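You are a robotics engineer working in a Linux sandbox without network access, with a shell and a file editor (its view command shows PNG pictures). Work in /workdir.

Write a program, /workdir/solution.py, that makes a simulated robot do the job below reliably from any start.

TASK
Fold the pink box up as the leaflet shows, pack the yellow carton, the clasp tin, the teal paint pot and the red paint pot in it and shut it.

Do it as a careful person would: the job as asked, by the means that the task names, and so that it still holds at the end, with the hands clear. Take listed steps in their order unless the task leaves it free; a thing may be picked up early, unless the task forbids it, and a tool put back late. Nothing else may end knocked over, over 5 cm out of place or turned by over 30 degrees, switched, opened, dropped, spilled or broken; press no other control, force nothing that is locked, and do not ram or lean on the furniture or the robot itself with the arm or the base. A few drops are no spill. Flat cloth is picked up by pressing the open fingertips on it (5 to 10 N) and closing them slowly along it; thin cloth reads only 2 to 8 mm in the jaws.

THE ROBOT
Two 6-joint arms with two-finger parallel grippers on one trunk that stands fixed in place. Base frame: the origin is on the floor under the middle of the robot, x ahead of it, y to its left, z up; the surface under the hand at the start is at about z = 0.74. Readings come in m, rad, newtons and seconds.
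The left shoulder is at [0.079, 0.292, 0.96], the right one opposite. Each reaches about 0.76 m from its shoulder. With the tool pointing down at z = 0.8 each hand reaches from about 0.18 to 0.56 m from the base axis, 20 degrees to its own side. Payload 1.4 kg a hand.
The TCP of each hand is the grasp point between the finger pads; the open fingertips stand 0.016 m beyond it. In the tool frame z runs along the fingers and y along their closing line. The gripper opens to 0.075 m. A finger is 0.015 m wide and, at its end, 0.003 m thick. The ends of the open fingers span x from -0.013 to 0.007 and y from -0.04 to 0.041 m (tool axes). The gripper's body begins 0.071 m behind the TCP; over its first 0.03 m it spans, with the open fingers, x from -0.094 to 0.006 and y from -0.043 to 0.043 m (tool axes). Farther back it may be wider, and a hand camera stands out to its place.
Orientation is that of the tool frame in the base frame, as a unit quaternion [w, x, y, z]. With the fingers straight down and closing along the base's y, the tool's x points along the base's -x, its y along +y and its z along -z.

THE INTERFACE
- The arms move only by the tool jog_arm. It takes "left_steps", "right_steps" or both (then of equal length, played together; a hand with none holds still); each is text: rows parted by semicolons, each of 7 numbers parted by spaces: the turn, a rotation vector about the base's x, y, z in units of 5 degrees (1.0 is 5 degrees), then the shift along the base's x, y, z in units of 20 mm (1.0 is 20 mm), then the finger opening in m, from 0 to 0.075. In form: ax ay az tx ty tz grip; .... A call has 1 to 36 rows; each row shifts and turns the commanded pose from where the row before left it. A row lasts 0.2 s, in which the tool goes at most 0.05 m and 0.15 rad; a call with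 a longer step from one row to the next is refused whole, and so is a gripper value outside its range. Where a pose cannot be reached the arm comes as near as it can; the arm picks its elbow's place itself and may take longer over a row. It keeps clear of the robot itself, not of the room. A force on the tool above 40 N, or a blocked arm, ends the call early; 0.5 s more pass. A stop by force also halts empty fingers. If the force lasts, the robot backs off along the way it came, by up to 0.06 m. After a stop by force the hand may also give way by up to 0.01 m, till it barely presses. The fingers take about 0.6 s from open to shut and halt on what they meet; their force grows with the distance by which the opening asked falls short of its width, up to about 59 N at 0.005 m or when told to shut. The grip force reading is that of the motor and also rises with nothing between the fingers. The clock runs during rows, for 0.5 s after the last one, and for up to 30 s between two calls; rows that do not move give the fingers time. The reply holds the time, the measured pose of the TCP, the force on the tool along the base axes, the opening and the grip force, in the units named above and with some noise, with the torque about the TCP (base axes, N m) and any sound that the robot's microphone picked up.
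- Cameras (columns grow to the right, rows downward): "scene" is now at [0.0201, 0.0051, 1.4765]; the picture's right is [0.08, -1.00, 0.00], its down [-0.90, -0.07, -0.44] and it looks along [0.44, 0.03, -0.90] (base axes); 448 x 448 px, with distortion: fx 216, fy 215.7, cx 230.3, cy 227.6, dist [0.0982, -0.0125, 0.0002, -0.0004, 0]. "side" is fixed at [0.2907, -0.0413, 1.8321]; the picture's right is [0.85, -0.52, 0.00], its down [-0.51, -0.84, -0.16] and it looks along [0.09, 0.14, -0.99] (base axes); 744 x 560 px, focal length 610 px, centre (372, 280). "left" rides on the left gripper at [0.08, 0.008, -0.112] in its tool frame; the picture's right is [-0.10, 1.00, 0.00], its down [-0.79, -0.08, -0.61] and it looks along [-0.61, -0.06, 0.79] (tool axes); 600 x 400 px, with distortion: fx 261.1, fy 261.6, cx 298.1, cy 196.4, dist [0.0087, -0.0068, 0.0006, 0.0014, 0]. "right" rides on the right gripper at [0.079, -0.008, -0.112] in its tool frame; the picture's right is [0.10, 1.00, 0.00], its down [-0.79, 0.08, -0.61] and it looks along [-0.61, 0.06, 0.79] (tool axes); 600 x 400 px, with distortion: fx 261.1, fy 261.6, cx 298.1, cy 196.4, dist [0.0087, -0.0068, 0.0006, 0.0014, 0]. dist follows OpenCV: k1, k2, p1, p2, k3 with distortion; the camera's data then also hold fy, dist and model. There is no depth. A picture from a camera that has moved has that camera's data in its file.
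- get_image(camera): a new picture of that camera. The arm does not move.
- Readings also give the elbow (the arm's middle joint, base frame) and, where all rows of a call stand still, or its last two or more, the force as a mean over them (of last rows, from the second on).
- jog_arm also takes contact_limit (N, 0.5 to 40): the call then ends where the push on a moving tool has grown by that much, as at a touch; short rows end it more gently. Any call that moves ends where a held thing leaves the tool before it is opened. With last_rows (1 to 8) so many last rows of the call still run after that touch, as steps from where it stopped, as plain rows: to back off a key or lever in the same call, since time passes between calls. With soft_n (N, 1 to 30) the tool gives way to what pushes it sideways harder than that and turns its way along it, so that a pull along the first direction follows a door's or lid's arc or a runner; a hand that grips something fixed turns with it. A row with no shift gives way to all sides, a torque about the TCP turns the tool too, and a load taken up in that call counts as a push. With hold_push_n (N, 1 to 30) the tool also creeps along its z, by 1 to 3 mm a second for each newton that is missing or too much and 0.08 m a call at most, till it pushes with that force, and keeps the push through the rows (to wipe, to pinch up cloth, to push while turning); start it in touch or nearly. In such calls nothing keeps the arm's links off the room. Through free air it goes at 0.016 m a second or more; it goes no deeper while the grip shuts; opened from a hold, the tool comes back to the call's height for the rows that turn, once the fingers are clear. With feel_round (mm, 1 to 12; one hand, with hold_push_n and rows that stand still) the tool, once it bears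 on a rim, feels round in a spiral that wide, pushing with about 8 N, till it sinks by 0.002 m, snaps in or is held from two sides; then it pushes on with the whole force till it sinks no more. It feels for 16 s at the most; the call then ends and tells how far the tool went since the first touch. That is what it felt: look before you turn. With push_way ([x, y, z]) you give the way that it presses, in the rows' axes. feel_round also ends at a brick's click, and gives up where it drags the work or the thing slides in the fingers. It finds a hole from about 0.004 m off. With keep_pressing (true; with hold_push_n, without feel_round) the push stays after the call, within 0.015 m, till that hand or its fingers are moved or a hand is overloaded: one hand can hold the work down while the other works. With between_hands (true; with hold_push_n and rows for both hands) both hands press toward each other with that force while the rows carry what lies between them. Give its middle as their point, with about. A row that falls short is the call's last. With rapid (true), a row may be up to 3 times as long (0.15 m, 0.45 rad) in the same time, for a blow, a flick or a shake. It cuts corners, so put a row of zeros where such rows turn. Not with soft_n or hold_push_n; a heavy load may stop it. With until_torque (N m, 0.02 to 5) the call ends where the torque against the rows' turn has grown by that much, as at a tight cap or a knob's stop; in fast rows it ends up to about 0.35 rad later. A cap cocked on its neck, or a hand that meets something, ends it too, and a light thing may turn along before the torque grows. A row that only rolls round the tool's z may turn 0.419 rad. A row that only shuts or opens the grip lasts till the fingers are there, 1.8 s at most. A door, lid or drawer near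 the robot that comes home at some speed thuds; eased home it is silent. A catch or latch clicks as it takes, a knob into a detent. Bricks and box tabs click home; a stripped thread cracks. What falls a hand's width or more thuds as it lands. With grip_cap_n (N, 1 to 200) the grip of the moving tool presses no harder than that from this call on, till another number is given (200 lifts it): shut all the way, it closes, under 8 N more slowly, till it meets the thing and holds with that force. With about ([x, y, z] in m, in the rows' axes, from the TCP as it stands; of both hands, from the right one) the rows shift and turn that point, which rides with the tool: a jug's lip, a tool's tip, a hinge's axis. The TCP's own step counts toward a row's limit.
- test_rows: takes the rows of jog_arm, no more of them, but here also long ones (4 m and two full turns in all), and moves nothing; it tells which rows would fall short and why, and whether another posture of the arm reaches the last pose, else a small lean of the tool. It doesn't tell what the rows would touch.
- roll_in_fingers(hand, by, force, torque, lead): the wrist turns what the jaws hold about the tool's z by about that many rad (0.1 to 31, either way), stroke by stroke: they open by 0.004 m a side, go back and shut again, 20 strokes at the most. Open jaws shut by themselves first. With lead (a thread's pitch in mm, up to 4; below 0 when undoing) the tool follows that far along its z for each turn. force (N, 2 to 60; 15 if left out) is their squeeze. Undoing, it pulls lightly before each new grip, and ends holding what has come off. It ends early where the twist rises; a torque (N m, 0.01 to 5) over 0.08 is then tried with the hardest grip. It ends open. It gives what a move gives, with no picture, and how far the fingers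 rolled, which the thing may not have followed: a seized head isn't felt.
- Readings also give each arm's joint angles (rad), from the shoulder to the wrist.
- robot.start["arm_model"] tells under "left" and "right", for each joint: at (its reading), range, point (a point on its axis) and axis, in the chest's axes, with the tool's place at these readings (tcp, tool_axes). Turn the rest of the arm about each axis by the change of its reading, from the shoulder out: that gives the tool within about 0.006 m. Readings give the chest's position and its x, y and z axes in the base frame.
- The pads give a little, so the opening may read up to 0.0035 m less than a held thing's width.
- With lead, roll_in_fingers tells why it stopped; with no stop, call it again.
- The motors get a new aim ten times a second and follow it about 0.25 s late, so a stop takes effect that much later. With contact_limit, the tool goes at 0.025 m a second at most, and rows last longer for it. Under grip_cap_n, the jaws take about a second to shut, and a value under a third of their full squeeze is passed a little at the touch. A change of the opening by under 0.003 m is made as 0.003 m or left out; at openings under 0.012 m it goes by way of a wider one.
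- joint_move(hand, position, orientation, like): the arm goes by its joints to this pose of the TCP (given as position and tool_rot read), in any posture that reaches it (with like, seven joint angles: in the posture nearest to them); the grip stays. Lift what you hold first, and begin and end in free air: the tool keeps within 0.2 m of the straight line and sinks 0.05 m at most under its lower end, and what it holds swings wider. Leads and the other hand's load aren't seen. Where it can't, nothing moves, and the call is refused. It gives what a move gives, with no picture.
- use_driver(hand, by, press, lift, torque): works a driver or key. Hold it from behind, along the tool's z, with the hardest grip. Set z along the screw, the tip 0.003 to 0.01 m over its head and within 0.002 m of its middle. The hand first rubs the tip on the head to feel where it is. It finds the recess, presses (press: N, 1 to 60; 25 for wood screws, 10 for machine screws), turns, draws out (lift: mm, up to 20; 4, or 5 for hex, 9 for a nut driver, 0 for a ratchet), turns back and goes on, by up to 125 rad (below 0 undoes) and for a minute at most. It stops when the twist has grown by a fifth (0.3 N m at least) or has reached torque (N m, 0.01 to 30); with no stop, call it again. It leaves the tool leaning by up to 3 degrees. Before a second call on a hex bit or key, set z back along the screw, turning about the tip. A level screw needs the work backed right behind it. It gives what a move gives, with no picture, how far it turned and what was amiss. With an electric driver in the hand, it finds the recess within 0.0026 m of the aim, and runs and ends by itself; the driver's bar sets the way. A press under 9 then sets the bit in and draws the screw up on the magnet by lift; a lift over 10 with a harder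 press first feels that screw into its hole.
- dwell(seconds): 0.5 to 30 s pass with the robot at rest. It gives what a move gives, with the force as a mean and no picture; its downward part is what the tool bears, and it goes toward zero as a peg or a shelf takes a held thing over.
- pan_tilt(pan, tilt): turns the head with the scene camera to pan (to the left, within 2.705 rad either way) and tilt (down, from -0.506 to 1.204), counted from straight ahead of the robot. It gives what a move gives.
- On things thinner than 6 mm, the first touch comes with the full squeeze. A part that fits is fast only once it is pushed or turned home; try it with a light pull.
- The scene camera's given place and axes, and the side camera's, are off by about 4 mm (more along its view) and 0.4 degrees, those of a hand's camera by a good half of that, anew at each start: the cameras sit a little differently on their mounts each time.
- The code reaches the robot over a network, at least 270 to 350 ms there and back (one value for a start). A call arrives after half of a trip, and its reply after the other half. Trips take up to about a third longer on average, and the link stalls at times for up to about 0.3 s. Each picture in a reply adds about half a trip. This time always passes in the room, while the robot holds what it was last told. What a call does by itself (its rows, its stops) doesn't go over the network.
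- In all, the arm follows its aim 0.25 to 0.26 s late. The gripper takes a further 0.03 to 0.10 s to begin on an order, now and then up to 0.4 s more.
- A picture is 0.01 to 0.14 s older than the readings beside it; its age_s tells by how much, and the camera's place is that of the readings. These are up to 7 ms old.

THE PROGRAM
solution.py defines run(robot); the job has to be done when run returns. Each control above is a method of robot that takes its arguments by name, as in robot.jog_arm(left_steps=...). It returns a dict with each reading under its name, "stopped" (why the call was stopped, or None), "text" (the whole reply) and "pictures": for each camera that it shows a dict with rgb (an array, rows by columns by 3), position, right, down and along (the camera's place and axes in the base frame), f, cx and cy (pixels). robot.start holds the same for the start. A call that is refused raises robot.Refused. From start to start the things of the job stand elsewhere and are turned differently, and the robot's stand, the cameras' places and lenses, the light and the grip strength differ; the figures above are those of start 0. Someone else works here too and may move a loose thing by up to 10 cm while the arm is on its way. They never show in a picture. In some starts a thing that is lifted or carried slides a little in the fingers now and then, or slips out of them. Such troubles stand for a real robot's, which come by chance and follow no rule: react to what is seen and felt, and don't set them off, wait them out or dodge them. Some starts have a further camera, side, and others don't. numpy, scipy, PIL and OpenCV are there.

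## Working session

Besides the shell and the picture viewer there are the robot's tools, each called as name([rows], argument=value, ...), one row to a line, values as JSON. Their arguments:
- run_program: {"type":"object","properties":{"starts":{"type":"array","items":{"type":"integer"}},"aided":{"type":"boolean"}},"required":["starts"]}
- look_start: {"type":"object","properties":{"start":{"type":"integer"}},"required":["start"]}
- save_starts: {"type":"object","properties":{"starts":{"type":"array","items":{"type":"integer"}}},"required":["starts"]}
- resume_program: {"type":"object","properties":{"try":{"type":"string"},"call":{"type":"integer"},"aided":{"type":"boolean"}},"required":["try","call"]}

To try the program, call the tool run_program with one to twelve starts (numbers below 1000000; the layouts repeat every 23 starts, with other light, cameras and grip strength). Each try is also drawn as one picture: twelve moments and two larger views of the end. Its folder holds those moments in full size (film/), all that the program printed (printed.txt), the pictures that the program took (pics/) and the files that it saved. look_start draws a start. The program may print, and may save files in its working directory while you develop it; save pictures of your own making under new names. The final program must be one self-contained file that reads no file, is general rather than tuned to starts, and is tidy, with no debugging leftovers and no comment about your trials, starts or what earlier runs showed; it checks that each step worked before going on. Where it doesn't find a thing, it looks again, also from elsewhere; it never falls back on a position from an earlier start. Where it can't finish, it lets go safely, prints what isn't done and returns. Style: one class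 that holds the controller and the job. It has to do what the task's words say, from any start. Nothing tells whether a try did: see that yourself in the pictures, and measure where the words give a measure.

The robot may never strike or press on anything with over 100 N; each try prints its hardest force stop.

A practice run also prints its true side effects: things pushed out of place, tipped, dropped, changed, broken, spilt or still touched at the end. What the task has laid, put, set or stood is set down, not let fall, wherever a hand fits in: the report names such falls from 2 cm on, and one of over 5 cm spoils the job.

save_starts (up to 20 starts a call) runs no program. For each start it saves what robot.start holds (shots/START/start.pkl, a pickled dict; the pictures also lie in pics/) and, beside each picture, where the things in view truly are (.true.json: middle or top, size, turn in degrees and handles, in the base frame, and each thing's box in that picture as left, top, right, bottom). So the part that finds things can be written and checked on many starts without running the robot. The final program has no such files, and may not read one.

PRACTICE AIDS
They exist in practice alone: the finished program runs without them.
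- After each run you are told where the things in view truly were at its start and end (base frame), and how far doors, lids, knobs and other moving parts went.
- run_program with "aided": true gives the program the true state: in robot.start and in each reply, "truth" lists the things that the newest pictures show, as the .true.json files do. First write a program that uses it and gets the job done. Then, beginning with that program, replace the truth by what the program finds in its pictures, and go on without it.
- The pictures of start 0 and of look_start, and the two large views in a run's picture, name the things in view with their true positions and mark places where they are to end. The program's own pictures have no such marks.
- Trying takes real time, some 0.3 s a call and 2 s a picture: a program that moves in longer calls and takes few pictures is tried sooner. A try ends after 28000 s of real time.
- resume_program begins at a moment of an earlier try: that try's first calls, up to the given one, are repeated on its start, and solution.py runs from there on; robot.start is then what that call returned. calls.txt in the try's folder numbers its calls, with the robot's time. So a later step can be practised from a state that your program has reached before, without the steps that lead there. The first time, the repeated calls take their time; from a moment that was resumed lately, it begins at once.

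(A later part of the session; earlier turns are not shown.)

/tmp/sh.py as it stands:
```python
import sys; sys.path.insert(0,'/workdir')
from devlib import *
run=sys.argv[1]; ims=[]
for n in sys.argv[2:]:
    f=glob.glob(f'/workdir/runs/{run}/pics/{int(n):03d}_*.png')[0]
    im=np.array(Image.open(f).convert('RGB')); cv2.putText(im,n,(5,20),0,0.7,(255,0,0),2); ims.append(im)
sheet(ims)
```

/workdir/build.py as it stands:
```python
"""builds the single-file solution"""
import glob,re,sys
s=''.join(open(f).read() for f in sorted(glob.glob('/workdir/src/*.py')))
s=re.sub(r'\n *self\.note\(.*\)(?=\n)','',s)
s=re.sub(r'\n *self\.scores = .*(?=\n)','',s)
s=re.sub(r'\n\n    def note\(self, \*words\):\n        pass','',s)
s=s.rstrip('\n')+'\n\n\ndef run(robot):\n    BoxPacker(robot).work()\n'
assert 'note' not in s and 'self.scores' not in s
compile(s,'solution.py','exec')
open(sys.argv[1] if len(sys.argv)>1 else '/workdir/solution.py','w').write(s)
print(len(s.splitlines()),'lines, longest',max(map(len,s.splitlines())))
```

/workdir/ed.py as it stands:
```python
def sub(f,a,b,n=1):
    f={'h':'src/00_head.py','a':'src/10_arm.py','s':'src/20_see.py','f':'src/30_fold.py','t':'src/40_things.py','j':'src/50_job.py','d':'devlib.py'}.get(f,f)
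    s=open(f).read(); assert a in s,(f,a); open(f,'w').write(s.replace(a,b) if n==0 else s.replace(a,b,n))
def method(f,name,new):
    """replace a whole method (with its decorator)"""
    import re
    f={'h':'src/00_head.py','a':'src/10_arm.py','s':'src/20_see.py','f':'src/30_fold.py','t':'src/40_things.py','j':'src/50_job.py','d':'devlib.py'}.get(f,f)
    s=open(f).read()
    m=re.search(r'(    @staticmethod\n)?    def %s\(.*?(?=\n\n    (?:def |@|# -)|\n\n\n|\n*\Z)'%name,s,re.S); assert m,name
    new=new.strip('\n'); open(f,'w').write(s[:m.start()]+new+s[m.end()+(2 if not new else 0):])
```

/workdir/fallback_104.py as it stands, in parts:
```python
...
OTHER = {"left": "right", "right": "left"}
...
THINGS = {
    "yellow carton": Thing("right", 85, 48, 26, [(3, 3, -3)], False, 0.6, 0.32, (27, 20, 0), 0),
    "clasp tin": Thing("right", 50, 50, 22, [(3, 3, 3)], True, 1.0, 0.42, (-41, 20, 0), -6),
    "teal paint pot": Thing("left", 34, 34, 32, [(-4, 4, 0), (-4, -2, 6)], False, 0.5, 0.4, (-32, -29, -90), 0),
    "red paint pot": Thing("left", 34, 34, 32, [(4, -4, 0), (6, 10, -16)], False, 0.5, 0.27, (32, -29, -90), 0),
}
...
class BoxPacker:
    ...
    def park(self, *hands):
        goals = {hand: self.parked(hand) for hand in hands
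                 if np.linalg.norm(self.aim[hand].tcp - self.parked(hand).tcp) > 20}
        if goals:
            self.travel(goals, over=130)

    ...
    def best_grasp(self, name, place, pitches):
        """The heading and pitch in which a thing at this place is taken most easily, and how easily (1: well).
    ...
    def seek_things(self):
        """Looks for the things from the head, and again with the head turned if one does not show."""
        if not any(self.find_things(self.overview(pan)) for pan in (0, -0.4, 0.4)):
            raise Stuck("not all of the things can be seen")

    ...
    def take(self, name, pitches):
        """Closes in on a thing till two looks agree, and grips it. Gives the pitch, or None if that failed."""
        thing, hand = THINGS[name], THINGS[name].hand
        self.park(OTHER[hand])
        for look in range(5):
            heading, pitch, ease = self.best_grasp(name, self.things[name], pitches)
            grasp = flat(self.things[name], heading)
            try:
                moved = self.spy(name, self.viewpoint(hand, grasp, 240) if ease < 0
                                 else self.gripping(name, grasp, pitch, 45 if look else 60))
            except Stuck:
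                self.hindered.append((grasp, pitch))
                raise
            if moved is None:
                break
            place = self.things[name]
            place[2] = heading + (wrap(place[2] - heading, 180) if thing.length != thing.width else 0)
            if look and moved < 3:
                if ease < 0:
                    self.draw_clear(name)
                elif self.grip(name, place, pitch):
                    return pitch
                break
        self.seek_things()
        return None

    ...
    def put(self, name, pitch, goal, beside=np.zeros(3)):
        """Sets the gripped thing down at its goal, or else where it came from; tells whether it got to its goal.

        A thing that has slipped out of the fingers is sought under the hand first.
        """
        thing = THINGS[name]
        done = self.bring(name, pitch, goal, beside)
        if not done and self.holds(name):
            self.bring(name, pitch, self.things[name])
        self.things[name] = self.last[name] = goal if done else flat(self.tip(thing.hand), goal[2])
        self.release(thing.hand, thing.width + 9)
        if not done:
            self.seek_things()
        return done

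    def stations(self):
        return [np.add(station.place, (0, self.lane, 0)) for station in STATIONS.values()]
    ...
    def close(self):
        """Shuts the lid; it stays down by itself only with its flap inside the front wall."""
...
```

```bash
cd /workdir && cmp solution.py fallback_104.py && echo same; awk 'NR>=553' runs/105_start196/calls.txt | awk '{printf "%s:%.1f%s ", $1, $2-p, ($4=="jog_arm"?"":$4); p=$2}'; echo; awk 'NR>=522' runs/105_start191/calls.txt | awk '{printf "%s:%.1f%s ", $1, $2-p, ($4=="jog_arm"?"":$4); p=$2}'; echo; python /tmp/sh.py 105_start196 178 216 229 291 304 356; cp v/m.png v/m196.png; python /tmp/sh.py 105_start194 509 512 520 525 528 542 546 549 562 566 568 571 573 577 584 588 590 592; python -c "
from PIL import Image
im=Image.open('/workdir/v/m.png'); im.resize((im.width*5//9,im.height*5//9)).save('/workdir/v/m194.png')"
```

```text
same
```

View /workdir/v/m194.png

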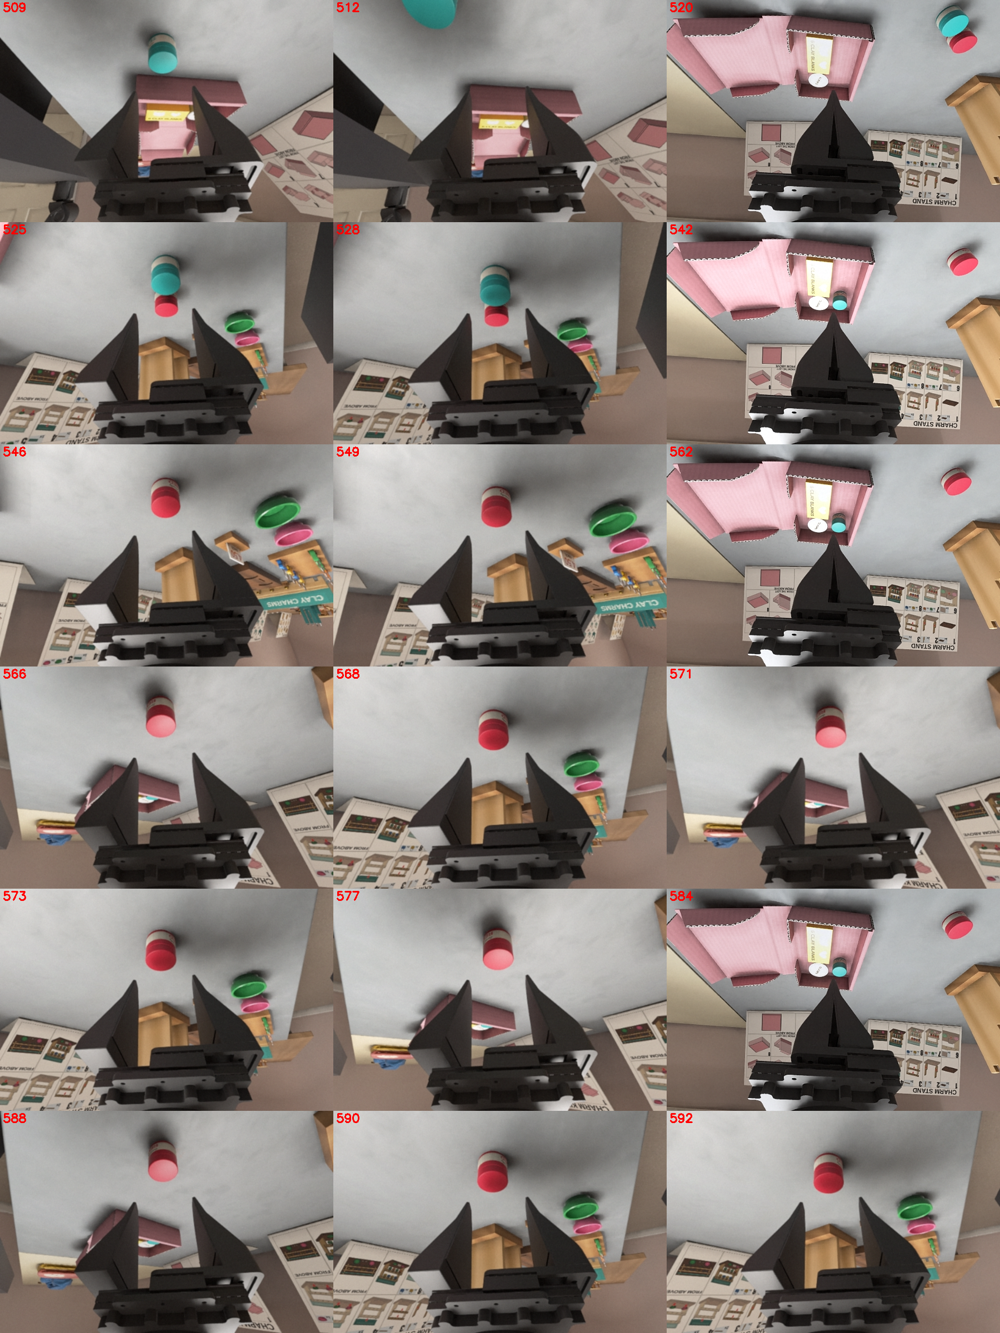

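```bash
cd /workdir && for r in 196 191; do wc -l runs/105_start$r/calls.txt; grep get_image runs/105_start$r/calls.txt | awk '{printf "%s ",$1}'; echo; tail -42 runs/105_start$r/calls.txt | awk '{printf "%s:%.1f%s ", $1, $2-p, ($4=="jog_arm"?"":$4); p=$2}'; echo; done; tail -3 runs/105_start196/calls.txt; cat > solution.py <<'E'
def run(robot):
    print([l for l in robot.start["text"].split("\n") if "stop" in l or "click" in l])
E
```

```text
543 runs/105_start196/calls.txt
4 7 9 11 13 15 17 19 21 24 26 28 30 32 34 36 38 42 46 49 62 64 75 77 95 106 116 126 147 181 193 250 262 311 325 350 378 391 409 413 417 420 423 435 438 443 456 461 464 478 483 487 500 535 
502:935.8 503:1.1 504:1.0 505:1.1 506:1.6 507:6.6 508:2.2 509:1.1 510:0.9 511:1.1 512:2.4 513:2.0 514:1.0 515:1.0 516:1.0 517:2.0 518:1.4 519:1.1 520:1.0 521:1.0 522:2.0 523:1.1 524:1.5 525:2.8 526:1.8 527:1.0 528:1.1 529:1.1 530:1.6 531:1.5 532:1.6 533:2.8 534:2.5 535:0.2get_image 536:3.2 537:1.2 538:1.2 539:1.0 540:1.2 541:1.4 542:1.7 543:4.0 
502 runs/105_start191/calls.txt
4 7 9 11 13 14 16 18 20 22 25 27 29 31 33 35 37 39 43 47 50 63 65 67 81 84 96 98 117 137 162 174 225 239 291 302 328 354 366 384 388 391 394 396 407 410 412 427 432 436 450 454 457 470 494 
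461:899.3 462:2.1 463:1.1 464:1.1 465:1.0 466:1.1 467:1.3 468:3.9 469:4.0 470:0.4get_image 471:4.5 472:3.1 473:1.2 474:1.7 475:6.7 476:2.5 477:1.1 478:1.2 479:2.5 480:2.2 481:2.1 482:1.5 483:1.1 484:1.2 485:1.1 486:2.1 487:2.9 488:1.8 489:1.7 490:1.5 491:1.6 492:2.7 493:2.6 494:0.4get_image 495:3.2 496:1.3 497:1.2 498:1.1 499:1.7 500:1.5 501:1.7 502:4.3 
541 998.2 s jog_arm
542 999.9 s jog_arm
543 1003.9 s jog_arm
```

resume_program(try="105_start196", call=181)

```text
start 196: the program ran to its end; ended at 339 s after 0 calls; force stops 1, the hardest at 40 N; side effects: none; picture: runs/106_start196/film.png
truly, at the start (base frame, m): pink box middle [0.491, -0.089, 0.741], turned -29.0 degrees; yellow carton middle [0.289, -0.225, 0.753], turned 3.0 degrees; pink box inside top [0.492, -0.088, 0.743], turned -29.0 degrees; clasp tin middle [0.264, -0.104, 0.751], turned -89.0 degrees; teal paint pot middle [0.383, 0.337, 0.756], turned -53.0 degrees; red paint pot middle [0.405, 0.197, 0.756], turned -18.0 degrees; pink box left front ear middle [0.349, -0.12, 0.741], turned to -0.0 degrees (shut 90.0, open 0.0); pink box left side middle [0.396, -0.036, 0.741], turned to 0.0 degrees (shut 90.0, open 0.0); pink box wall top middle [0.432, -0.194, 0.741], turned to -0.0 degrees (shut 90.0, open 0.0); pink box inner wall middle [0.419, -0.216, 0.741], turned to 0.0 degrees (shut 90.0, open 0.0); pink box front wall middle [0.445, -0.171, 0.741], turned to -0.0 degrees (shut 90.0, open 0.0); pink box left lid wing middle [0.497, 0.121, 0.741], turned to 0.0 degrees (shut 90.0, open 0.0); pink box left back ear middle [0.442, 0.046, 0.741], turned to 0.0 degrees (shut 90.0, open 0.0); stepped side panel middle [0.45, 0.432, 0.854], turned -90.0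 degrees; pink box lid middle [0.581, 0.07, 0.741], turned to 0.0 degrees (shut 90.0, open 0.0); pink box right front ear middle [0.538, -0.227, 0.741], turned to -0.0 degrees (shut 90.0, open 0.0)
truly, at the end (base frame, m): pink box middle [0.371, -0.011, 0.742], turned -88.0 degrees; yellow carton middle [0.324, -0.379, 0.753], turned 0.0 degrees; pink box inside top [0.373, -0.011, 0.743], turned -88.0 degrees; clasp tin middle [0.326, -0.281, 0.751], turned -119.0 degrees; teal paint pot middle [0.383, 0.337, 0.756], turned -53.0 degrees; red paint pot middle [0.409, 0.264, 0.756], turned -3.0 degrees; pink box left side middle [0.367, 0.081, 0.763], turned to 75.7 degrees (shut 90.0, open 0.0); pink box right side middle [0.375, -0.103, 0.764], turned to 76.3 degrees (shut 90.0, open 0.0); pink box back wall middle [0.465, -0.007, 0.742], turned to 0.0 degrees (shut 90.0, open 0.0); pink box front wall middle [0.277, -0.015, 0.742], turned to 0.1 degrees (shut 90.0, open 0.0); pink box left back ear middle [0.46, 0.088, 0.763], turned to -6.4 degrees (shut 90.0, open 0.0); pink box left front ear middle [0.27, 0.08, 0.763], turned to -6.3 degrees (shut 90.0, open 0.0); pink box right back ear middle [0.468, -0.102, 0.762], turned to -8.8 degrees (shut 90.0, open 0.0); pink box right front ear middle [0.278, -0.111, 0.762], turned to -8.6 degrees (shut 90.0, open 0.0); pink box wall top middle [0.251, -0.016, 0.742], turned to -0.1 degrees (shut 90.0, open 0.0); pink box inner wall middle [0.225, -0.017, 0.742], turned to 0.1 degrees (shut 90.0, open 0.0)
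truly, parts that move: pink box left front ear turns from 90 (shut) to 0 (open) degrees: -0 at the start, -19.5 to 0.2 on the way, -6.3 at the end; pink box left side turns from 90 (shut) to 0 (open) degrees: 0 at the start, 0 to 143.7 on the way, 75.7 at the end; pink box wall top turns from 90 (shut) to 0 (open) degrees: -0 at the start, -0.1 to -0 on the way, -0.1 at the end; pink box inner wall turns from 90 (shut) to 0 (open) degrees: 0 at the start, 0 to 0.1 on the way, 0.1 at the end; pink box front wall turns from 90 (shut) to 0 (open) degrees: -0 at the start, -0 to 2.9 on the way, 0.1 at the end; pink box left lid wing turns from 90 (shut) to 0 (open) degrees: 0 at the start, -0.2 to 1.4 on the way, 1.4 at the end; pink box left back ear turns from 90 (shut) to 0 (open) degrees: 0 at the start, -19.4 to 0.6 on the way, -6.4 at the end; pink box lid turns from 90 (shut) to 0 (open) degrees: 0 at the start, -0.1 to 0 on the way, -0.1 at the end
[]
```

```bash
cd /workdir && t(){ awk -v a=$2 -v b=$3 '{if($1>a && $1<=b) printf "%s:%.1f%s ", $1, $2-p, ($4=="jog_arm"?"":$4); p=$2}' runs/105_start$1/calls.txt; echo; echo; }; t 196 38 95; t 196 95 181; t 191 84 162; ls -a runs/105_start196 runs/106_start196; cat runs/106_start196/calls.txt | tail -2
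```

```text
39:4.6 40:2.5 41:1.3pan_tilt 42:0.3get_image 43:2.6 44:7.5 45:1.1 46:0.3get_image 47:1.5 48:1.1 49:0.3get_image 50:1.8 51:2.8 52:2.4 53:1.0 54:1.6 55:1.0 56:1.0 57:1.0 58:1.3 59:1.2 60:2.6 61:2.2 62:0.3get_image 63:1.7 64:0.3get_image 65:2.0 66:2.7 67:2.8 68:1.0 69:1.7 70:1.0 71:1.2 72:1.2 73:3.8 74:1.1 75:0.3get_image 76:1.6 77:0.3get_image 78:1.8 79:2.6 80:3.6 81:1.0 82:1.6 83:1.0 84:1.0 85:1.3 86:1.2 87:3.5 88:1.0 89:1.6 90:5.0 91:1.9 92:3.0 93:2.6 94:1.2 95:0.3get_image 

96:3.6 97:1.0 98:1.0 99:1.6 100:1.8 101:1.7 102:3.2 103:1.2 104:2.4 105:1.2 106:0.3get_image 107:3.7 108:1.1 109:1.0 110:1.6 111:3.1 112:1.6 113:3.2 114:1.2 115:2.6 116:0.4get_image 117:3.7 118:1.0 119:1.2 120:1.0 121:1.6 122:3.1 123:1.6 124:3.8 125:2.2 126:0.3get_image 127:3.5 128:1.0 129:1.6 130:6.0 131:2.5 132:3.4 133:3.6 134:2.0 135:1.6 136:2.5 137:1.0 138:1.0 139:1.6 140:3.2 141:3.7 142:2.0 143:1.6 144:1.6 145:2.8 146:2.0 147:0.3get_image 148:3.0 149:1.1 150:1.1 151:1.6 152:3.1 153:1.0 154:1.0 155:1.8 156:2.3 157:1.8 158:3.9 159:1.0 160:1.8 161:1.7 162:3.2 163:2.2 164:1.0 165:1.0 166:1.1 167:1.6 168:3.0 169:1.0 170:1.0 171:1.8 172:2.3 173:1.8 174:3.8 175:1.1 176:1.8 177:1.6 178:3.4 179:1.2 180:2.4 181:0.3get_image 

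85:2.1 86:2.7 87:3.2 88:1.1 89:1.7 90:1.1 91:1.1 92:1.0 93:1.1 94:1.3 95:2.8 96:0.4get_image 97:1.7 98:0.4get_image 99:1.9 100:2.7 101:3.7 102:1.1 103:1.1 104:1.7 105:1.1 106:1.1 107:1.2 108:1.3 109:4.1 110:1.1 111:1.1 112:1.7 113:3.1 114:2.0 115:3.7 116:2.3 117:0.4get_image 118:3.3 119:1.1 120:1.2 121:1.7 122:6.1 123:2.4 124:3.5 125:3.7 126:2.0 127:1.7 128:2.5 129:1.7 130:3.2 131:3.8 132:2.0 133:1.7 134:1.7 135:2.6 136:2.2 137:0.3get_image 138:3.0 139:1.7 140:3.0 141:1.9 142:2.2 143:1.9 144:3.9 145:1.1 146:2.0 147:1.8 148:3.7 149:2.4 150:1.1 151:1.6 152:3.3 153:1.9 154:2.3 155:1.9 156:3.9 157:1.0 158:2.0 159:1.6 160:3.4 161:2.4 162:0.4get_image 

runs/105_start196:
.
..
calls.txt
film
film.png
pics
printed.txt
solution.py

runs/106_start196:
.
..
calls.txt
film
film.png
pics
printed.txt
solution.py
180 338.2 s jog_arm
181 338.5 s get_image
```

View /workdir/runs/106_start196/film.png

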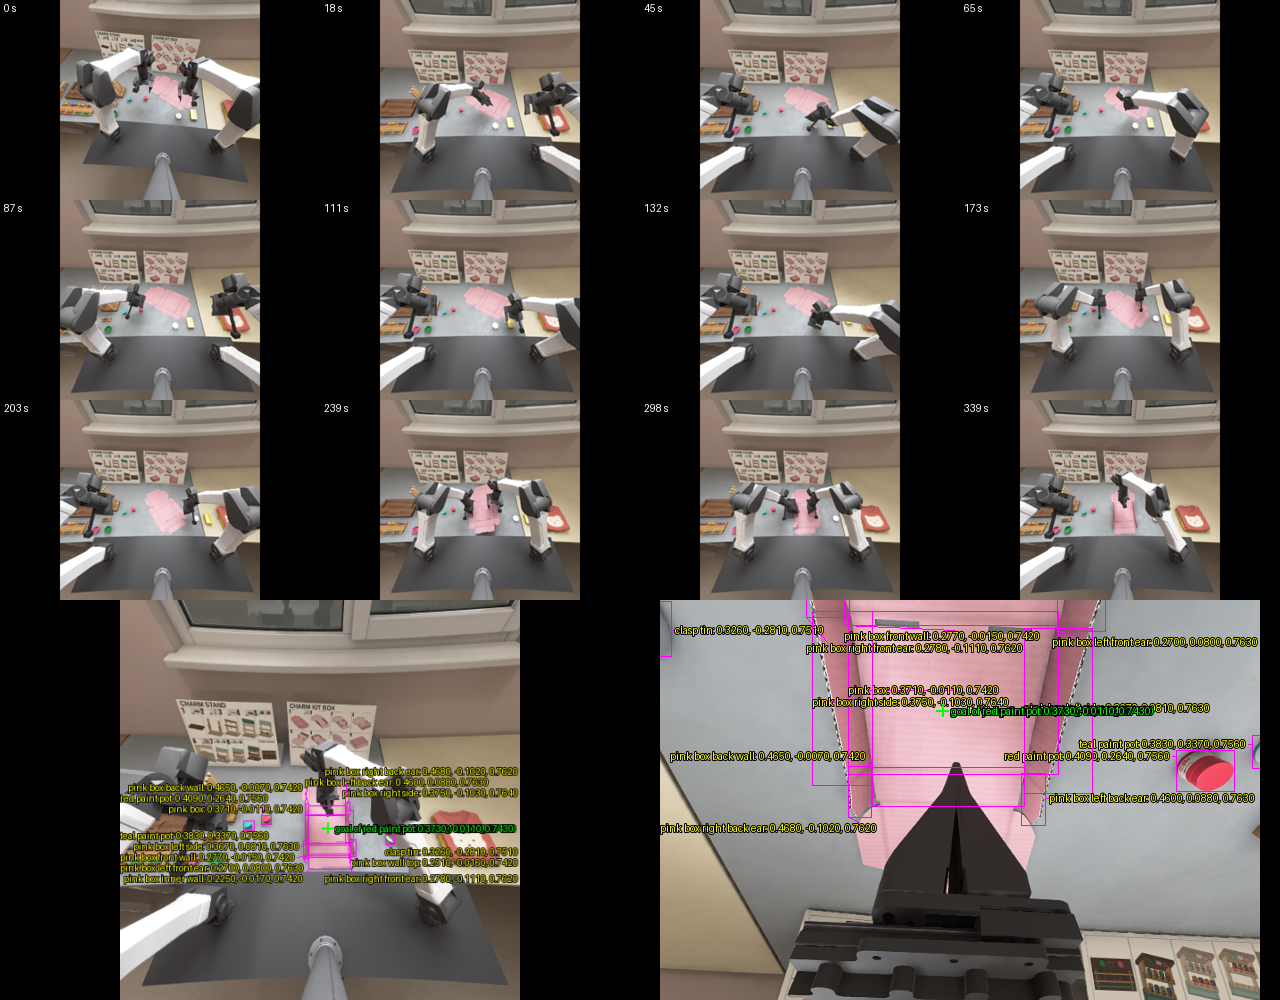

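```bash
cd /workdir && cat > solution.py <<'E'
def run(robot):
    print(robot.start["text"][:1100])
E
```

```text
(no output)
```

resume_program(try="105_start196", call=100)

```text
start 196: the program ran to its end; ended at 178 s after 0 calls; force stops 1, the hardest at 40 N; side effects: kit box left dust is still touched; kit box right side is still touched; picture: runs/107_start196/film.png
truly, at the start (base frame, m): pink box middle [0.491, -0.089, 0.741], turned -29.0 degrees; yellow carton middle [0.289, -0.225, 0.753], turned 3.0 degrees; pink box inside top [0.492, -0.088, 0.743], turned -29.0 degrees; clasp tin middle [0.264, -0.104, 0.751], turned -89.0 degrees; teal paint pot middle [0.383, 0.337, 0.756], turned -53.0 degrees; red paint pot middle [0.405, 0.197, 0.756], turned -18.0 degrees; pink box left front ear middle [0.349, -0.12, 0.741], turned to -0.0 degrees (shut 90.0, open 0.0); pink box left side middle [0.396, -0.036, 0.741], turned to 0.0 degrees (shut 90.0, open 0.0); pink box wall top middle [0.432, -0.194, 0.741], turned to -0.0 degrees (shut 90.0, open 0.0); pink box inner wall middle [0.419, -0.216, 0.741], turned to 0.0 degrees (shut 90.0, open 0.0); pink box front wall middle [0.445, -0.171, 0.741], turned to -0.0 degrees (shut 90.0, open 0.0); pink box left lid wing middle [0.497, 0.121, 0.741], turned to 0.0 degrees (shut 90.0, open 0.0); pink box left back ear middle [0.442, 0.046, 0.741], turned to 0.0 degrees (shut 90.0, open 0.0); stepped side panel middle [0.45, 0.432, 0.854], turned -90.0 degrees; pink box lid middle [0.581, 0.07, 0.741], turned to 0.0 degrees (shut 90.0, open 0.0); pink box right front ear middle [0.538, -0.227, 0.741], turned to -0.0 degrees (shut 90.0, open 0.0)
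truly, at the end (base frame, m): pink box middle [0.415, -0.058, 0.741], turned -46.0 degrees; yellow carton middle [0.324, -0.379, 0.753], turned 0.0 degrees; pink box inside top [0.416, -0.057, 0.743], turned -46.0 degrees; clasp tin middle [0.326, -0.281, 0.751], turned -119.0 degrees; teal paint pot middle [0.383, 0.337, 0.756], turned -53.0 degrees; red paint pot middle [0.409, 0.264, 0.756], turned -3.0 degrees; pink box right side middle [0.491, -0.136, 0.741], turned to -0.0 degrees (shut 90.0, open 0.0); pink box left lid wing middle [0.479, 0.143, 0.742], turned to -0.0 degrees (shut 90.0, open 0.0); pink box right back ear middle [0.558, -0.07, 0.742], turned to 0.8 degrees (shut 90.0, open 0.0); pink box right front ear middle [0.422, -0.203, 0.742], turned to 0.2 degrees (shut 90.0, open 0.0); pink box left back ear middle [0.406, 0.086, 0.742], turned to 0.2 degrees (shut 90.0, open 0.0); pink box lid middle [0.546, 0.07, 0.742], turned to -0.1 degrees (shut 90.0, open 0.0); pink box lid flap middle [0.606, 0.13, 0.742], turned to 0.4 degrees (shut 90.0, open 0.0); pink box back wall middle [0.482, 0.008, 0.742], turned to 0.1 degrees (shut 90.0, open 0.0); pink box front wall middle [0.347, -0.124, 0.742], turned to 0.2 degrees (shut 90.0, open 0.0); pink box wall top middle [0.329, -0.142, 0.742], turned to -0.1 degrees (shut 90.0, open 0.0)
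truly, parts that move: pink box left front ear turns from 90 (shut) to 0 (open) degrees: -0 at the start, -0 to 0.2 on the way, 0.2 at the end; pink box left side turns from 90 (shut) to 0 (open) degrees: 0 at the start, 0 to 0 on the way, 0 at the end; pink box wall top turns from 90 (shut) to 0 (open) degrees: -0 at the start, -0.1 to -0 on the way, -0.1 at the end; pink box inner wall turns from 90 (shut) to 0 (open) degrees: 0 at the start, 0 to 0.1 on the way, 0.1 at the end; pink box front wall turns from 90 (shut) to 0 (open) degrees: -0 at the start, -0 to 0.2 on the way, 0.2 at the end; pink box left lid wing turns from 90 (shut) to 0 (open) degrees: 0 at the start, -0.2 to 0 on the way, -0 at the end; pink box left back ear turns from 90 (shut) to 0 (open) degrees: 0 at the start, 0 to 0.2 on the way, 0.2 at the end; pink box lid turns from 90 (shut) to 0 (open) degrees: 0 at the start, -0.1 to 0 on the way, -0.1 at the end
t: 178.2
left_position: [0.4788, 0.15, 0.7679]
left_tool_rot: [0.298, -0.046, 0.942, -0.144]
left_contact_force: [1.8, -0.6, 0.9]
left_ft_torque: [-0.01, -0.01, -0.04]
left_gripper_width: 0.0
left_gripper_force: 0.1
left_joint angles: [0.278, 0.606, 0.0, 2.103, -0.237, 1.492, 0.401]
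left_elbow: [0.2239, 0.253, 1.177]
right_position: [0.4871, -0.1279, 0.7633]
right_tool_rot: [0.262, 0.03, 0.957, 0.117]
right_contact_force: [-2.9, -0.3, 2.6]
right_ft_torque: [-0.01, -0.05, -0.04]
right_gripper_width: 0.0
right_gripper_force: 37.5
right_joint angles: [0.335, 0.677, 0.0, 1.929, -0.045, 1.541, 0.407]
right_elbow: [0.235, -0.2391, 1.166]
left joints allow a turn about the tool's z of: [2.443, -1.571]
right joints allow a turn about the tool's z of: [1.571, -2.443]
chest position: [0.0, 0.0, 0.9598]
chest axes: [[1.0, 0.0, 0.0], [0.0, 1.0, 0.0], [0.0, 0.0, 1.0]]
head pan, tilt: [0.0, 1.0]
stops so far: 1, the hardest at 40 N
stopped in row 6 (left hand): the force on the tool passed its limit at 40 N (the readings are from after the stop); the commanded pose is now the measured one
```

```bash
cd /workdir && awk '{if($1>470 && $1<=525) printf "%s:%.1f%s ", $1, $2-p, ($4=="jog_arm"?"":$4); p=$2}' runs/105_start194/calls.txt; echo; for r in runs/104_start* runs/105_start*; do echo -n "${r: -3}:$(ls $r/pics | grep -c scene.png) "; done
```

```text
471:1.1 472:1.0 473:0.4get_image 474:1.5 475:1.1 476:0.3get_image 477:1.9 478:2.7 479:8.1 480:1.2 481:1.0 482:2.1 483:1.0 484:1.2 485:1.0 486:1.2 487:3.9 488:4.3 489:0.4get_image 490:4.6 491:2.5 492:1.1 493:0.4get_image 494:1.5 495:1.3 496:0.3get_image 497:1.8 498:2.7 499:3.0 500:1.0 501:1.3 502:1.5 503:2.1 504:2.4 505:1.4pan_tilt 506:0.3get_image 507:2.6 508:4.6 509:0.3get_image 510:4.6 511:2.6 512:1.1 513:0.3get_image 514:4.4 515:0.3get_image 516:4.3 517:1.1 518:0.3get_image 519:4.4 520:0.4get_image 521:4.4 522:1.1 523:1.0 524:0.3get_image 525:3.1 
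177:4 178:4 179:4 180:5 181:4 182:4 183:4 184:4 185:5 186:4 187:5 188:4 189:4 190:4 191:4 192:4 193:4 194:7 195:4 196:4 197:4 198:4 199:4 200:4 
```

resume_program(try="105_start194", call=499)

```text
start 194: the program ran to its end; ended at 965 s after 0 calls; force stops 0; side effects: red paint pot was let fall 3 cm into its place; picture: runs/108_start194/film.png
truly, at the start (base frame, m): pink box middle [0.364, 0.108, 0.741], turned -62.0 degrees; yellow carton middle [0.516, -0.107, 0.753], turned 5.0 degrees; pink box inside top [0.366, 0.108, 0.743], turned -62.0 degrees; clasp tin middle [0.356, -0.149, 0.751], turned 8.0 degrees; teal paint pot middle [0.207, 0.249, 0.756], turned 67.0 degrees; red paint pot middle [0.314, 0.336, 0.756], turned -92.0 degrees; folded t-shirt middle [0.35, -0.513, 0.771], turned -89.0 degrees; pink box left side middle [0.314, 0.204, 0.741], turned to 0.0 degrees (shut 90.0, open 0.0); pink box left back ear middle [0.396, 0.248, 0.741], turned to 0.0 degrees (shut 90.0, open 0.0); folded t-shirt middle [0.341, -0.51, 0.75], turned -91.0 degrees; pink box left front ear middle [0.228, 0.159, 0.741], turned to -0.0 degrees (shut 90.0, open 0.0); pink box back wall middle [0.448, 0.152, 0.741], turned to -0.0 degrees (shut 90.0, open 0.0); pink box left lid wing middle [0.483, 0.282, 0.741], turned to 0.0 degrees (shut 90.0, open 0.0); pink box front wall middle [0.281, 0.064, 0.741], turned to -0.0 degrees (shut 90.0, open 0.0); pink box wall top middle [0.258, 0.052, 0.741], turned to -0.0 degrees (shut 90.0, open 0.0); pink box lid middle [0.527, 0.193, 0.741], turned to -0.0 degrees (shut 90.0, open 0.0)
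truly, at the end (base frame, m): pink box middle [0.4, 0.102, 0.741], turned 180.0 degrees; yellow carton middle [0.374, 0.084, 0.756], turned -1.0 degrees; pink box inside top [0.4, 0.1, 0.743], turned 180.0 degrees; clasp tin middle [0.444, 0.083, 0.754], turned -23.0 degrees; teal paint pot middle [0.433, 0.133, 0.759], turned -82.0 degrees; red paint pot middle [0.308, 0.325, 0.756], turned -96.0 degrees; pink box right front ear middle [0.342, 0.171, 0.764], turned to 89.6 degrees (shut 90.0, open 0.0); pink box wall top middle [0.4, 0.17, 0.787], turned to 88.8 degrees (shut 90.0, open 0.0); pink box front wall middle [0.4, 0.174, 0.764], turned to 89.3 degrees (shut 90.0, open 0.0); pink box inner wall middle [0.4, 0.167, 0.764], turned to 90.2 degrees (shut 90.0, open 0.0); green clay dish middle [0.24, 0.476, 0.751], turned -90.0 degrees; price tag middle [0.325, 0.52, 0.765], turned -90.0 degrees; pink box left front ear middle [0.458, 0.17, 0.764], turned to 89.6 degrees (shut 90.0, open 0.0); card holder middle [0.325, 0.52, 0.747], turned -90.0 degrees; pink box right side middle [0.313, 0.102, 0.764], turned to 89.1 degrees (shut 90.0, open 0.0); stepped side panel middle [0.45, 0.482, 0.854], turned -90.0 degrees
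truly, parts that move: pink box left side turns from 90 (shut) to 0 (open) degrees: 0 at the start, 0 to 148.1 on the way, 90.1 at the end; pink box left back ear turns from 90 (shut) to 0 (open) degrees: 0 at the start, -31.6 to 162.6 on the way, 85.7 at the end; pink box left front ear turns from 90 (shut) to 0 (open) degrees: -0 at the start, -31.7 to 152.5 on the way, 89.6 at the end; pink box back wall turns from 90 (shut) to 0 (open) degrees: -0 at the start, -0.3 to 46.4 on the way, 14 at the end; pink box left lid wing turns from 90 (shut) to 0 (open) degrees: 0 at the start, -0.1 to 172 on the way, 98.9 at the end; pink box front wall turns from 90 (shut) to 0 (open) degrees: -0 at the start, -0 to 90.8 on the way, 89.3 at the end; pink box wall top turns from 90 (shut) to 0 (open) degrees: -0 at the start, -0 to 98 on the way, 88.8 at the end; pink box lid turns from 90 (shut) to 0 (open) degrees: -0 at the start, -0.8 to 0.8 on the way, -0.4 at the end
t: 965.3
left_position: [0.3125, 0.3188, 0.8239]
left_tool_rot: [0.252, -0.28, 0.926, 0.025]
left_contact_force: [0.4, -0.6, -0.6]
left_ft_torque: [0.01, 0.0, 0.01]
left_gripper_width: 0.0
left_gripper_force: 45.5
left_joint angles: [-0.049, -0.134, 0.0, 2.665, 0.124, 1.737, 0.497]
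left_elbow: [0.045, 0.299, 1.222]
right_position: [0.2473, -0.2792, 1.0152]
right_tool_rot: [0.15, 0.016, 0.989, 0.008]
right_contact_force: [-0.4, 1.0, 0.0]
right_ft_torque: [-0.01, 0.01, 0.0]
right_gripper_width: 0.0
right_gripper_force: 45.3
right_joint angles: [0.096, -0.417, 0.0, 2.004, 1.255, 1.587, 0.126]
right_elbow: [-0.027, -0.308, 1.201]
left joints allow a turn about the tool's z of: [2.793, -1.571]
chest position: [0.0002, -0.0001, 0.9601]
chest axes: [[1.0, 0.0, 0.0], [0.0, 1.0, 0.0], [0.0, 0.0, 1.0]]
head pan, tilt: [0.0, 1.002]
stopped in row 5 (left hand): the held thing left the tool; the commanded pose is now the measured one
```

```bash
cd /workdir && python - <<'E'
from ed import *
sub('t','''        """Closes in on a thing till two looks agree, and grips it. Gives the pitch, or None if that failed."""
        thing, hand = THINGS[name], THINGS[name].hand
        self.park(OTHER[hand])
        for look in range(5):
            heading, pitch, ease = self.best_grasp(name, self.things[name], pitches)
''','''        """Closes in on a thing till two looks agree, and grips it. Gives the pitch, or None if that failed.

        Looks from different sides need not agree, so the hand keeps its side once it is close.
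        """
        thing, hand, moved = THINGS[name], THINGS[name].hand, np.inf
        self.park(OTHER[hand])
        for look in range(5):
            if look < 2 or moved > 8:
                heading, pitch, ease = self.best_grasp(name, self.things[name], pitches)
''')
sub('t','''        if not done:
            self.seek_things()
        return done
''','''        if not done:
            print(f"Trouble: the {name} slipped or met something on its way")
            self.seek_things()
        return done
''')
E
python build.py && diff solution.py fallback_104.py; cp solution.py fallback_109.py; rm -rf old/src_109; cp -r src old/src_109; python -c "import ast;ast.parse(open('solution.py').read())"
```

```text
1817 lines, longest 125
1531,1535c1531,1532
<         """Closes in on a thing till two looks agree, and grips it. Gives the pitch, or None if that failed.
< 
<         Looks from different sides need not agree, so the hand keeps its side once it is close.
<         """
<         thing, hand, moved = THINGS[name], THINGS[name].hand, np.inf
---
>         """Closes in on a thing till two looks agree, and grips it. Gives the pitch, or None if that failed."""
>         thing, hand = THINGS[name], THINGS[name].hand
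1538,1539c1535
<             if look < 2 or moved > 8:
<                 heading, pitch, ease = self.best_grasp(name, self.things[name], pitches)
---
>             heading, pitch, ease = self.best_grasp(name, self.things[name], pitches)
1622d1617
<             print(f"Trouble: the {name} slipped or met something on its way")
```

run_program(starts=[201,202,203,204,205,206,207,208,209,210,211,217])

```text
start 201: the program ran to its end; ended at 986 s after 540 calls; force stops 0; side effects: none; picture: runs/109_start201/film.png
truly, at the start (base frame, m): pink box middle [0.431, -0.088, 0.741], turned -88.0 degrees; yellow carton middle [0.358, -0.269, 0.753], turned 17.0 degrees; pink box inside top [0.433, -0.088, 0.743], turned -88.0 degrees; clasp tin middle [0.63, -0.296, 0.751], turned -49.0 degrees; teal paint pot middle [0.507, 0.136, 0.756], turned -34.0 degrees; red paint pot middle [0.482, 0.205, 0.756], turned 104.0 degrees; pink box right front ear middle [0.339, -0.201, 0.741], turned to -0.0 degrees (shut 90.0, open 0.0); pink box right side middle [0.435, -0.197, 0.741], turned to 0.0 degrees (shut 90.0, open 0.0); pink box front wall middle [0.337, -0.092, 0.741], turned to -0.0 degrees (shut 90.0, open 0.0); pink box wall top middle [0.311, -0.093, 0.741], turned to -0.0 degrees (shut 90.0, open 0.0); pink box inner wall middle [0.285, -0.094, 0.741], turned to 0.0 degrees (shut 90.0, open 0.0); pink box left front ear middle [0.33, 0.017, 0.741], turned to -0.0 degrees (shut 90.0, open 0.0); pink box right back ear middle [0.529, -0.193, 0.741], turned to 0.0 degrees (shut 90.0, open 0.0); pink box left side middle [0.426, 0.021, 0.741], turned to 0.0 degrees (shut 90.0, open 0.0); pink box back wall middle [0.525, -0.084, 0.741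], turned to -0.0 degrees (shut 90.0, open 0.0); pink box right lid wing middle [0.621, -0.179, 0.741], turned to 0.0 degrees (shut 90.0, open 0.0)
truly, at the end (base frame, m): pink box middle [0.399, 0.033, 0.741], turned 180.0 degrees; yellow carton middle [0.376, 0.013, 0.756], turned 0.0 degrees; pink box inside top [0.399, 0.031, 0.743], turned 180.0 degrees; clasp tin middle [0.443, 0.011, 0.754], turned -48.0 degrees; teal paint pot middle [0.431, 0.065, 0.759], turned -109.0 degrees; red paint pot middle [0.369, 0.064, 0.759], turned 29.0 degrees; green clay dish middle [0.34, 0.326, 0.751], turned -90.0 degrees; pink clay dish middle [0.34, 0.414, 0.751], turned -90.0 degrees; price tag middle [0.425, 0.37, 0.765], turned -90.0 degrees; pink box right front ear middle [0.341, 0.102, 0.764], turned to 89.6 degrees (shut 90.0, open 0.0); pink box wall top middle [0.399, 0.102, 0.787], turned to 81.7 degrees (shut 90.0, open 0.0); card holder middle [0.425, 0.37, 0.747], turned -90.0 degrees; pink box front wall middle [0.399, 0.105, 0.764], turned to 89.4 degrees (shut 90.0, open 0.0); pink box inner wall middle [0.399, 0.098, 0.765], turned to 97.3 degrees (shut 90.0, open 0.0); pink box lid flap middle [0.399, 0.093, 0.763], turned to 84.9 degrees (shut 90.0, open 0.0); stepped side panel middle [0.55, 0.332, 0.854], turned -90.0 degrees
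truly, parts that move: pink box right front ear turns from 90 (shut) to 0 (open) degrees: -0 at the start, -30.4 to 149.4 on the way, 89.6 at the end; pink box right side turns from 90 (shut) to 0 (open) degrees: 0 at the start, 0 to 147.8 on the way, 89.5 at the end; pink box front wall turns from 90 (shut) to 0 (open) degrees: -0 at the start, -0 to 90.7 on the way, 89.4 at the end; pink box wall top turns from 90 (shut) to 0 (open) degrees: -0 at the start, -0 to 98 on the way, 81.7 at the end; pink box inner wall turns from 90 (shut) to 0 (open) degrees: 0 at the start, 0 to 107 on the way, 97.3 at the end; pink box left front ear turns from 90 (shut) to 0 (open) degrees: -0 at the start, -16.9 to 149.4 on the way, 89.6 at the end; pink box right back ear turns from 90 (shut) to 0 (open) degrees: 0 at the start, -30.3 to 166.8 on the way, 89.6 at the end; pink box left side turns from 90 (shut) to 0 (open) degrees: 0 at the start, -0.1 to 142.6 on the way, 89.7 at the end
The box is folded, packed and shut.

start 202: the program ran to its end; ended at 917 s after 486 calls; force stops 0; side effects: none; picture: runs/109_start202/film.png
truly, at the start (base frame, m): pink box middle [0.414, -0.018, 0.741], turned -88.0 degrees; yellow carton middle [0.413, -0.213, 0.753], turned -147.0 degrees; pink box inside top [0.415, -0.018, 0.743], turned -88.0 degrees; clasp tin middle [0.691, -0.198, 0.751], turned -95.0 degrees; teal paint pot middle [0.573, 0.161, 0.756], turned 174.0 degrees; red paint pot middle [0.39, 0.242, 0.756], turned -135.0 degrees; pink box right front ear middle [0.32, -0.13, 0.741], turned to -0.0 degrees (shut 90.0, open 0.0); pink box right side middle [0.417, -0.127, 0.741], turned to 0.0 degrees (shut 90.0, open 0.0); pink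 box left front ear middle [0.314, 0.088, 0.741], turned to -0.0 degrees (shut 90.0, open 0.0); pink box left side middle [0.411, 0.091, 0.741], turned to 0.0 degrees (shut 90.0, open 0.0); pink box front wall middle [0.319, -0.021, 0.741], turned to -0.0 degrees (shut 90.0, open 0.0); pink box right back ear middle [0.511, -0.124, 0.741], turned to 0.0 degrees (shut 90.0, open 0.0); pink box wall top middle [0.294, -0.022, 0.741], turned to -0.0 degrees (shut 90.0, open 0.0); pink box left back ear middle [0.504, 0.093, 0.741], turned to 0.0 degrees (shut 90.0, open 0.0); pink box inner wall middle [0.268, -0.023, 0.741], turned to -0.0 degrees (shut 90.0, open 0.0); pink box back wall middle [0.508, -0.016, 0.741], turned to -0.0 degrees (shut 90.0, open 0.0)
truly, at the end (base frame, m): pink box middle [0.393, 0.063, 0.741], turned -180.0 degrees; yellow carton middle [0.37, 0.044, 0.756], turned -179.0 degrees; pink box inside top [0.393, 0.061, 0.743], turned -180.0 degrees; clasp tin middle [0.44, 0.042, 0.754], turned -49.0 degrees; teal paint pot middle [0.427, 0.091, 0.759], turned 99.0 degrees; red paint pot middle [0.361, 0.092, 0.759], turned 150.0 degrees; pink box right front ear middle [0.335, 0.131, 0.764], turned to 89.6 degrees (shut 90.0, open 0.0); pink box wall top middle [0.393, 0.131, 0.787], turned to 81.0 degrees (shut 90.0, open 0.0); green clay dish middle [0.34, 0.426, 0.751], turned -90.0 degrees; pink box front wall middle [0.393, 0.135, 0.764], turned to 89.4 degrees (shut 90.0, open 0.0); pink box inner wall middle [0.393, 0.128, 0.765], turned to 97.9 degrees (shut 90.0, open 0.0); pink box lid flap middle [0.393, 0.123, 0.763], turned to 86.2 degrees (shut 90.0, open 0.0); pink box right side middle [0.307, 0.063, 0.764], turned to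 89.5 degrees (shut 90.0, open 0.0); pink box right lid wing middle [0.314, 0.059, 0.767], turned to 99.0 degrees (shut 90.0, open 0.0); pink box lid middle [0.393, 0.057, 0.784], turned to 93.7 degrees (shut 90.0, open 0.0); pink box left front ear middle [0.451, 0.131, 0.764], turned to 89.6 degrees (shut 90.0, open 0.0)
truly, parts that move: pink box right front ear turns from 90 (shut) to 0 (open) degrees: -0 at the start, -38.7 to 154.2 on the way, 89.6 at the end; pink box right side turns from 90 (shut) to 0 (open) degrees: 0 at the start, -0.1 to 150 on the way, 89.5 at the end; pink box left front ear turns from 90 (shut) to 0 (open) degrees: -0 at the start, -12.3 to 148.9 on the way, 89.6 at the end; pink box left side turns from 90 (shut) to 0 (open) degrees: 0 at the start, 0 to 140.7 on the way, 89.4 at the end; pink box front wall turns from 90 (shut) to 0 (open) degrees: -0 at the start, -0 to 90.7 on the way, 89.4 at the end; pink box right back ear turns from 90 (shut) to 0 (open) degrees: 0 at the start, -38.7 to 162.8 on the way, 90.5 at the end; pink box wall top turns from 90 (shut) to 0 (open) degrees: -0 at the start, -0 to 98.3 on the way, 81 at the end; pink box left back ear turns from 90 (shut) to 0 (open) degrees: 0 at the start, -12.3 to 163.1 on the way, 89.4 at the end
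The box is folded, packed and shut.

start 203: the program ran to its end; ended at 1010 s after 523 calls; force stops 0; side effects: none; picture: runs/109_start203/film.png
truly, at the start (base frame, m): pink box middle [0.346, 0.019, 0.741], turned -67.0 degrees; yellow carton middle [0.33, -0.341, 0.753], turned 138.0 degrees; pink box inside top [0.348, 0.02, 0.743], turned -67.0 degrees; clasp tin middle [0.259, -0.2, 0.751], turned -175.0 degrees; teal paint pot middle [0.304, 0.242, 0.756], turned 37.0 degrees; red paint pot middle [0.416, 0.271, 0.756], turned 64.0 degrees; pink box right front ear middle [0.299, -0.119, 0.741], turned to -0.0 degrees (shut 90.0, open 0.0); pink box right side middle [0.388, -0.081, 0.741], turned to 0.0 degrees (shut 90.0, open 0.0); pink box right back ear middle [0.475, -0.045, 0.741], turned to 0.0 degrees (shut 90.0, open 0.0); pink box front wall middle [0.259, -0.017, 0.741], turned to -0.0 degrees (shut 90.0, open 0.0); pink box left front ear middle [0.215, 0.083, 0.741], turned to -0.0 degrees (shut 90.0, open 0.0); pink box wall top middle [0.235, -0.027, 0.741], turned to -0.0 degrees (shut 90.0, open 0.0); pink box left side middle [0.304, 0.12, 0.741], turned to 0.0 degrees (shut 90.0, open 0.0); pink box inner wall middle [0.212, -0.037, 0.741], turned to 0.0 degrees (shut 90.0, open 0.0); pink box left back ear middle [0.391, 0.156, 0.741], turned to 0.0 degrees (shut 90.0, open 0.0); pink box back wall middle [0.433, 0.056, 0.741], turned to -0.0 degrees (shut 90.0, open 0.0)
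truly, at the end (base frame, m): pink box middle [0.395, 0.027, 0.741], turned -179.0 degrees; yellow carton middle [0.368, 0.007, 0.756], turned -179.0 degrees; pink box inside top [0.395, 0.025, 0.743], turned -179.0 degrees; clasp tin middle [0.438, 0.008, 0.754], turned 111.0 degrees; teal paint pot middle [0.427, 0.057, 0.759], turned -89.0 degrees; red paint pot middle [0.363, 0.055, 0.759], turned -25.0 degrees; green clay dish middle [0.24, 0.376, 0.751], turned -90.0 degrees; stepped side panel middle [0.45, 0.382, 0.854], turned -90.0 degrees; price tag middle [0.325, 0.42, 0.765], turned -90.0 degrees; card holder middle [0.325, 0.42, 0.747], turned -90.0 degrees; pink clay dish middle [0.24, 0.464, 0.751], turned -90.0 degrees; stepped side panel middle [0.45, 0.458, 0.854], turned -90.0 degrees; pink box wall top middle [0.394, 0.096, 0.787], turned to 83.8 degrees (shut 90.0, open 0.0); pink box front wall middle [0.394, 0.099, 0.764], turned to 89.4 degrees (shut 90.0, open 0.0); pink box inner wall middle [0.394, 0.092, 0.765], turned to 95.3 degrees (shut 90.0, open 0.0); pink box lid flap middle [0.394, 0.087, 0.763], turned to 84.7 degrees (shut 90.0, open 0.0)
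truly, parts that move: pink box right front ear turns from 90 (shut) to 0 (open) degrees: -0 at the start, -60.9 to 147.8 on the way, 89.6 at the end; pink box right side turns from 90 (shut) to 0 (open) degrees: 0 at the start, -0.1 to 155.9 on the way, 89.6 at the end; pink box right back ear turns from 90 (shut) to 0 (open) degrees: 0 at the start, -60.8 to 163.4 on the way, 89.6 at the end; pink box front wall turns from 90 (shut) to 0 (open) degrees: -0 at the start, -0 to 90.7 on the way, 89.4 at the end; pink box left front ear turns from 90 (shut) to 0 (open) degrees: -0 at the start, -17.8 to 149.1 on the way, 89.6 at the end; pink box wall top turns from 90 (shut) to 0 (open) degrees: -0 at the start, -0 to 97.9 on the way, 83.8 at the end; pink box left side turns from 90 (shut) to 0 (open) degrees: 0 at the start, 0 to 142.9 on the way, 89.9 at the end; pink box inner wall turns from 90 (shut) to 0 (open) degrees: 0 at the start, 0 to 103.6 on the way, 95.3 at the end
The box is folded, packed and shut.

start 204: the program ran to its end; ended at 971 s after 512 calls; force stops 0; side effects: none; picture: runs/109_start204/film.png
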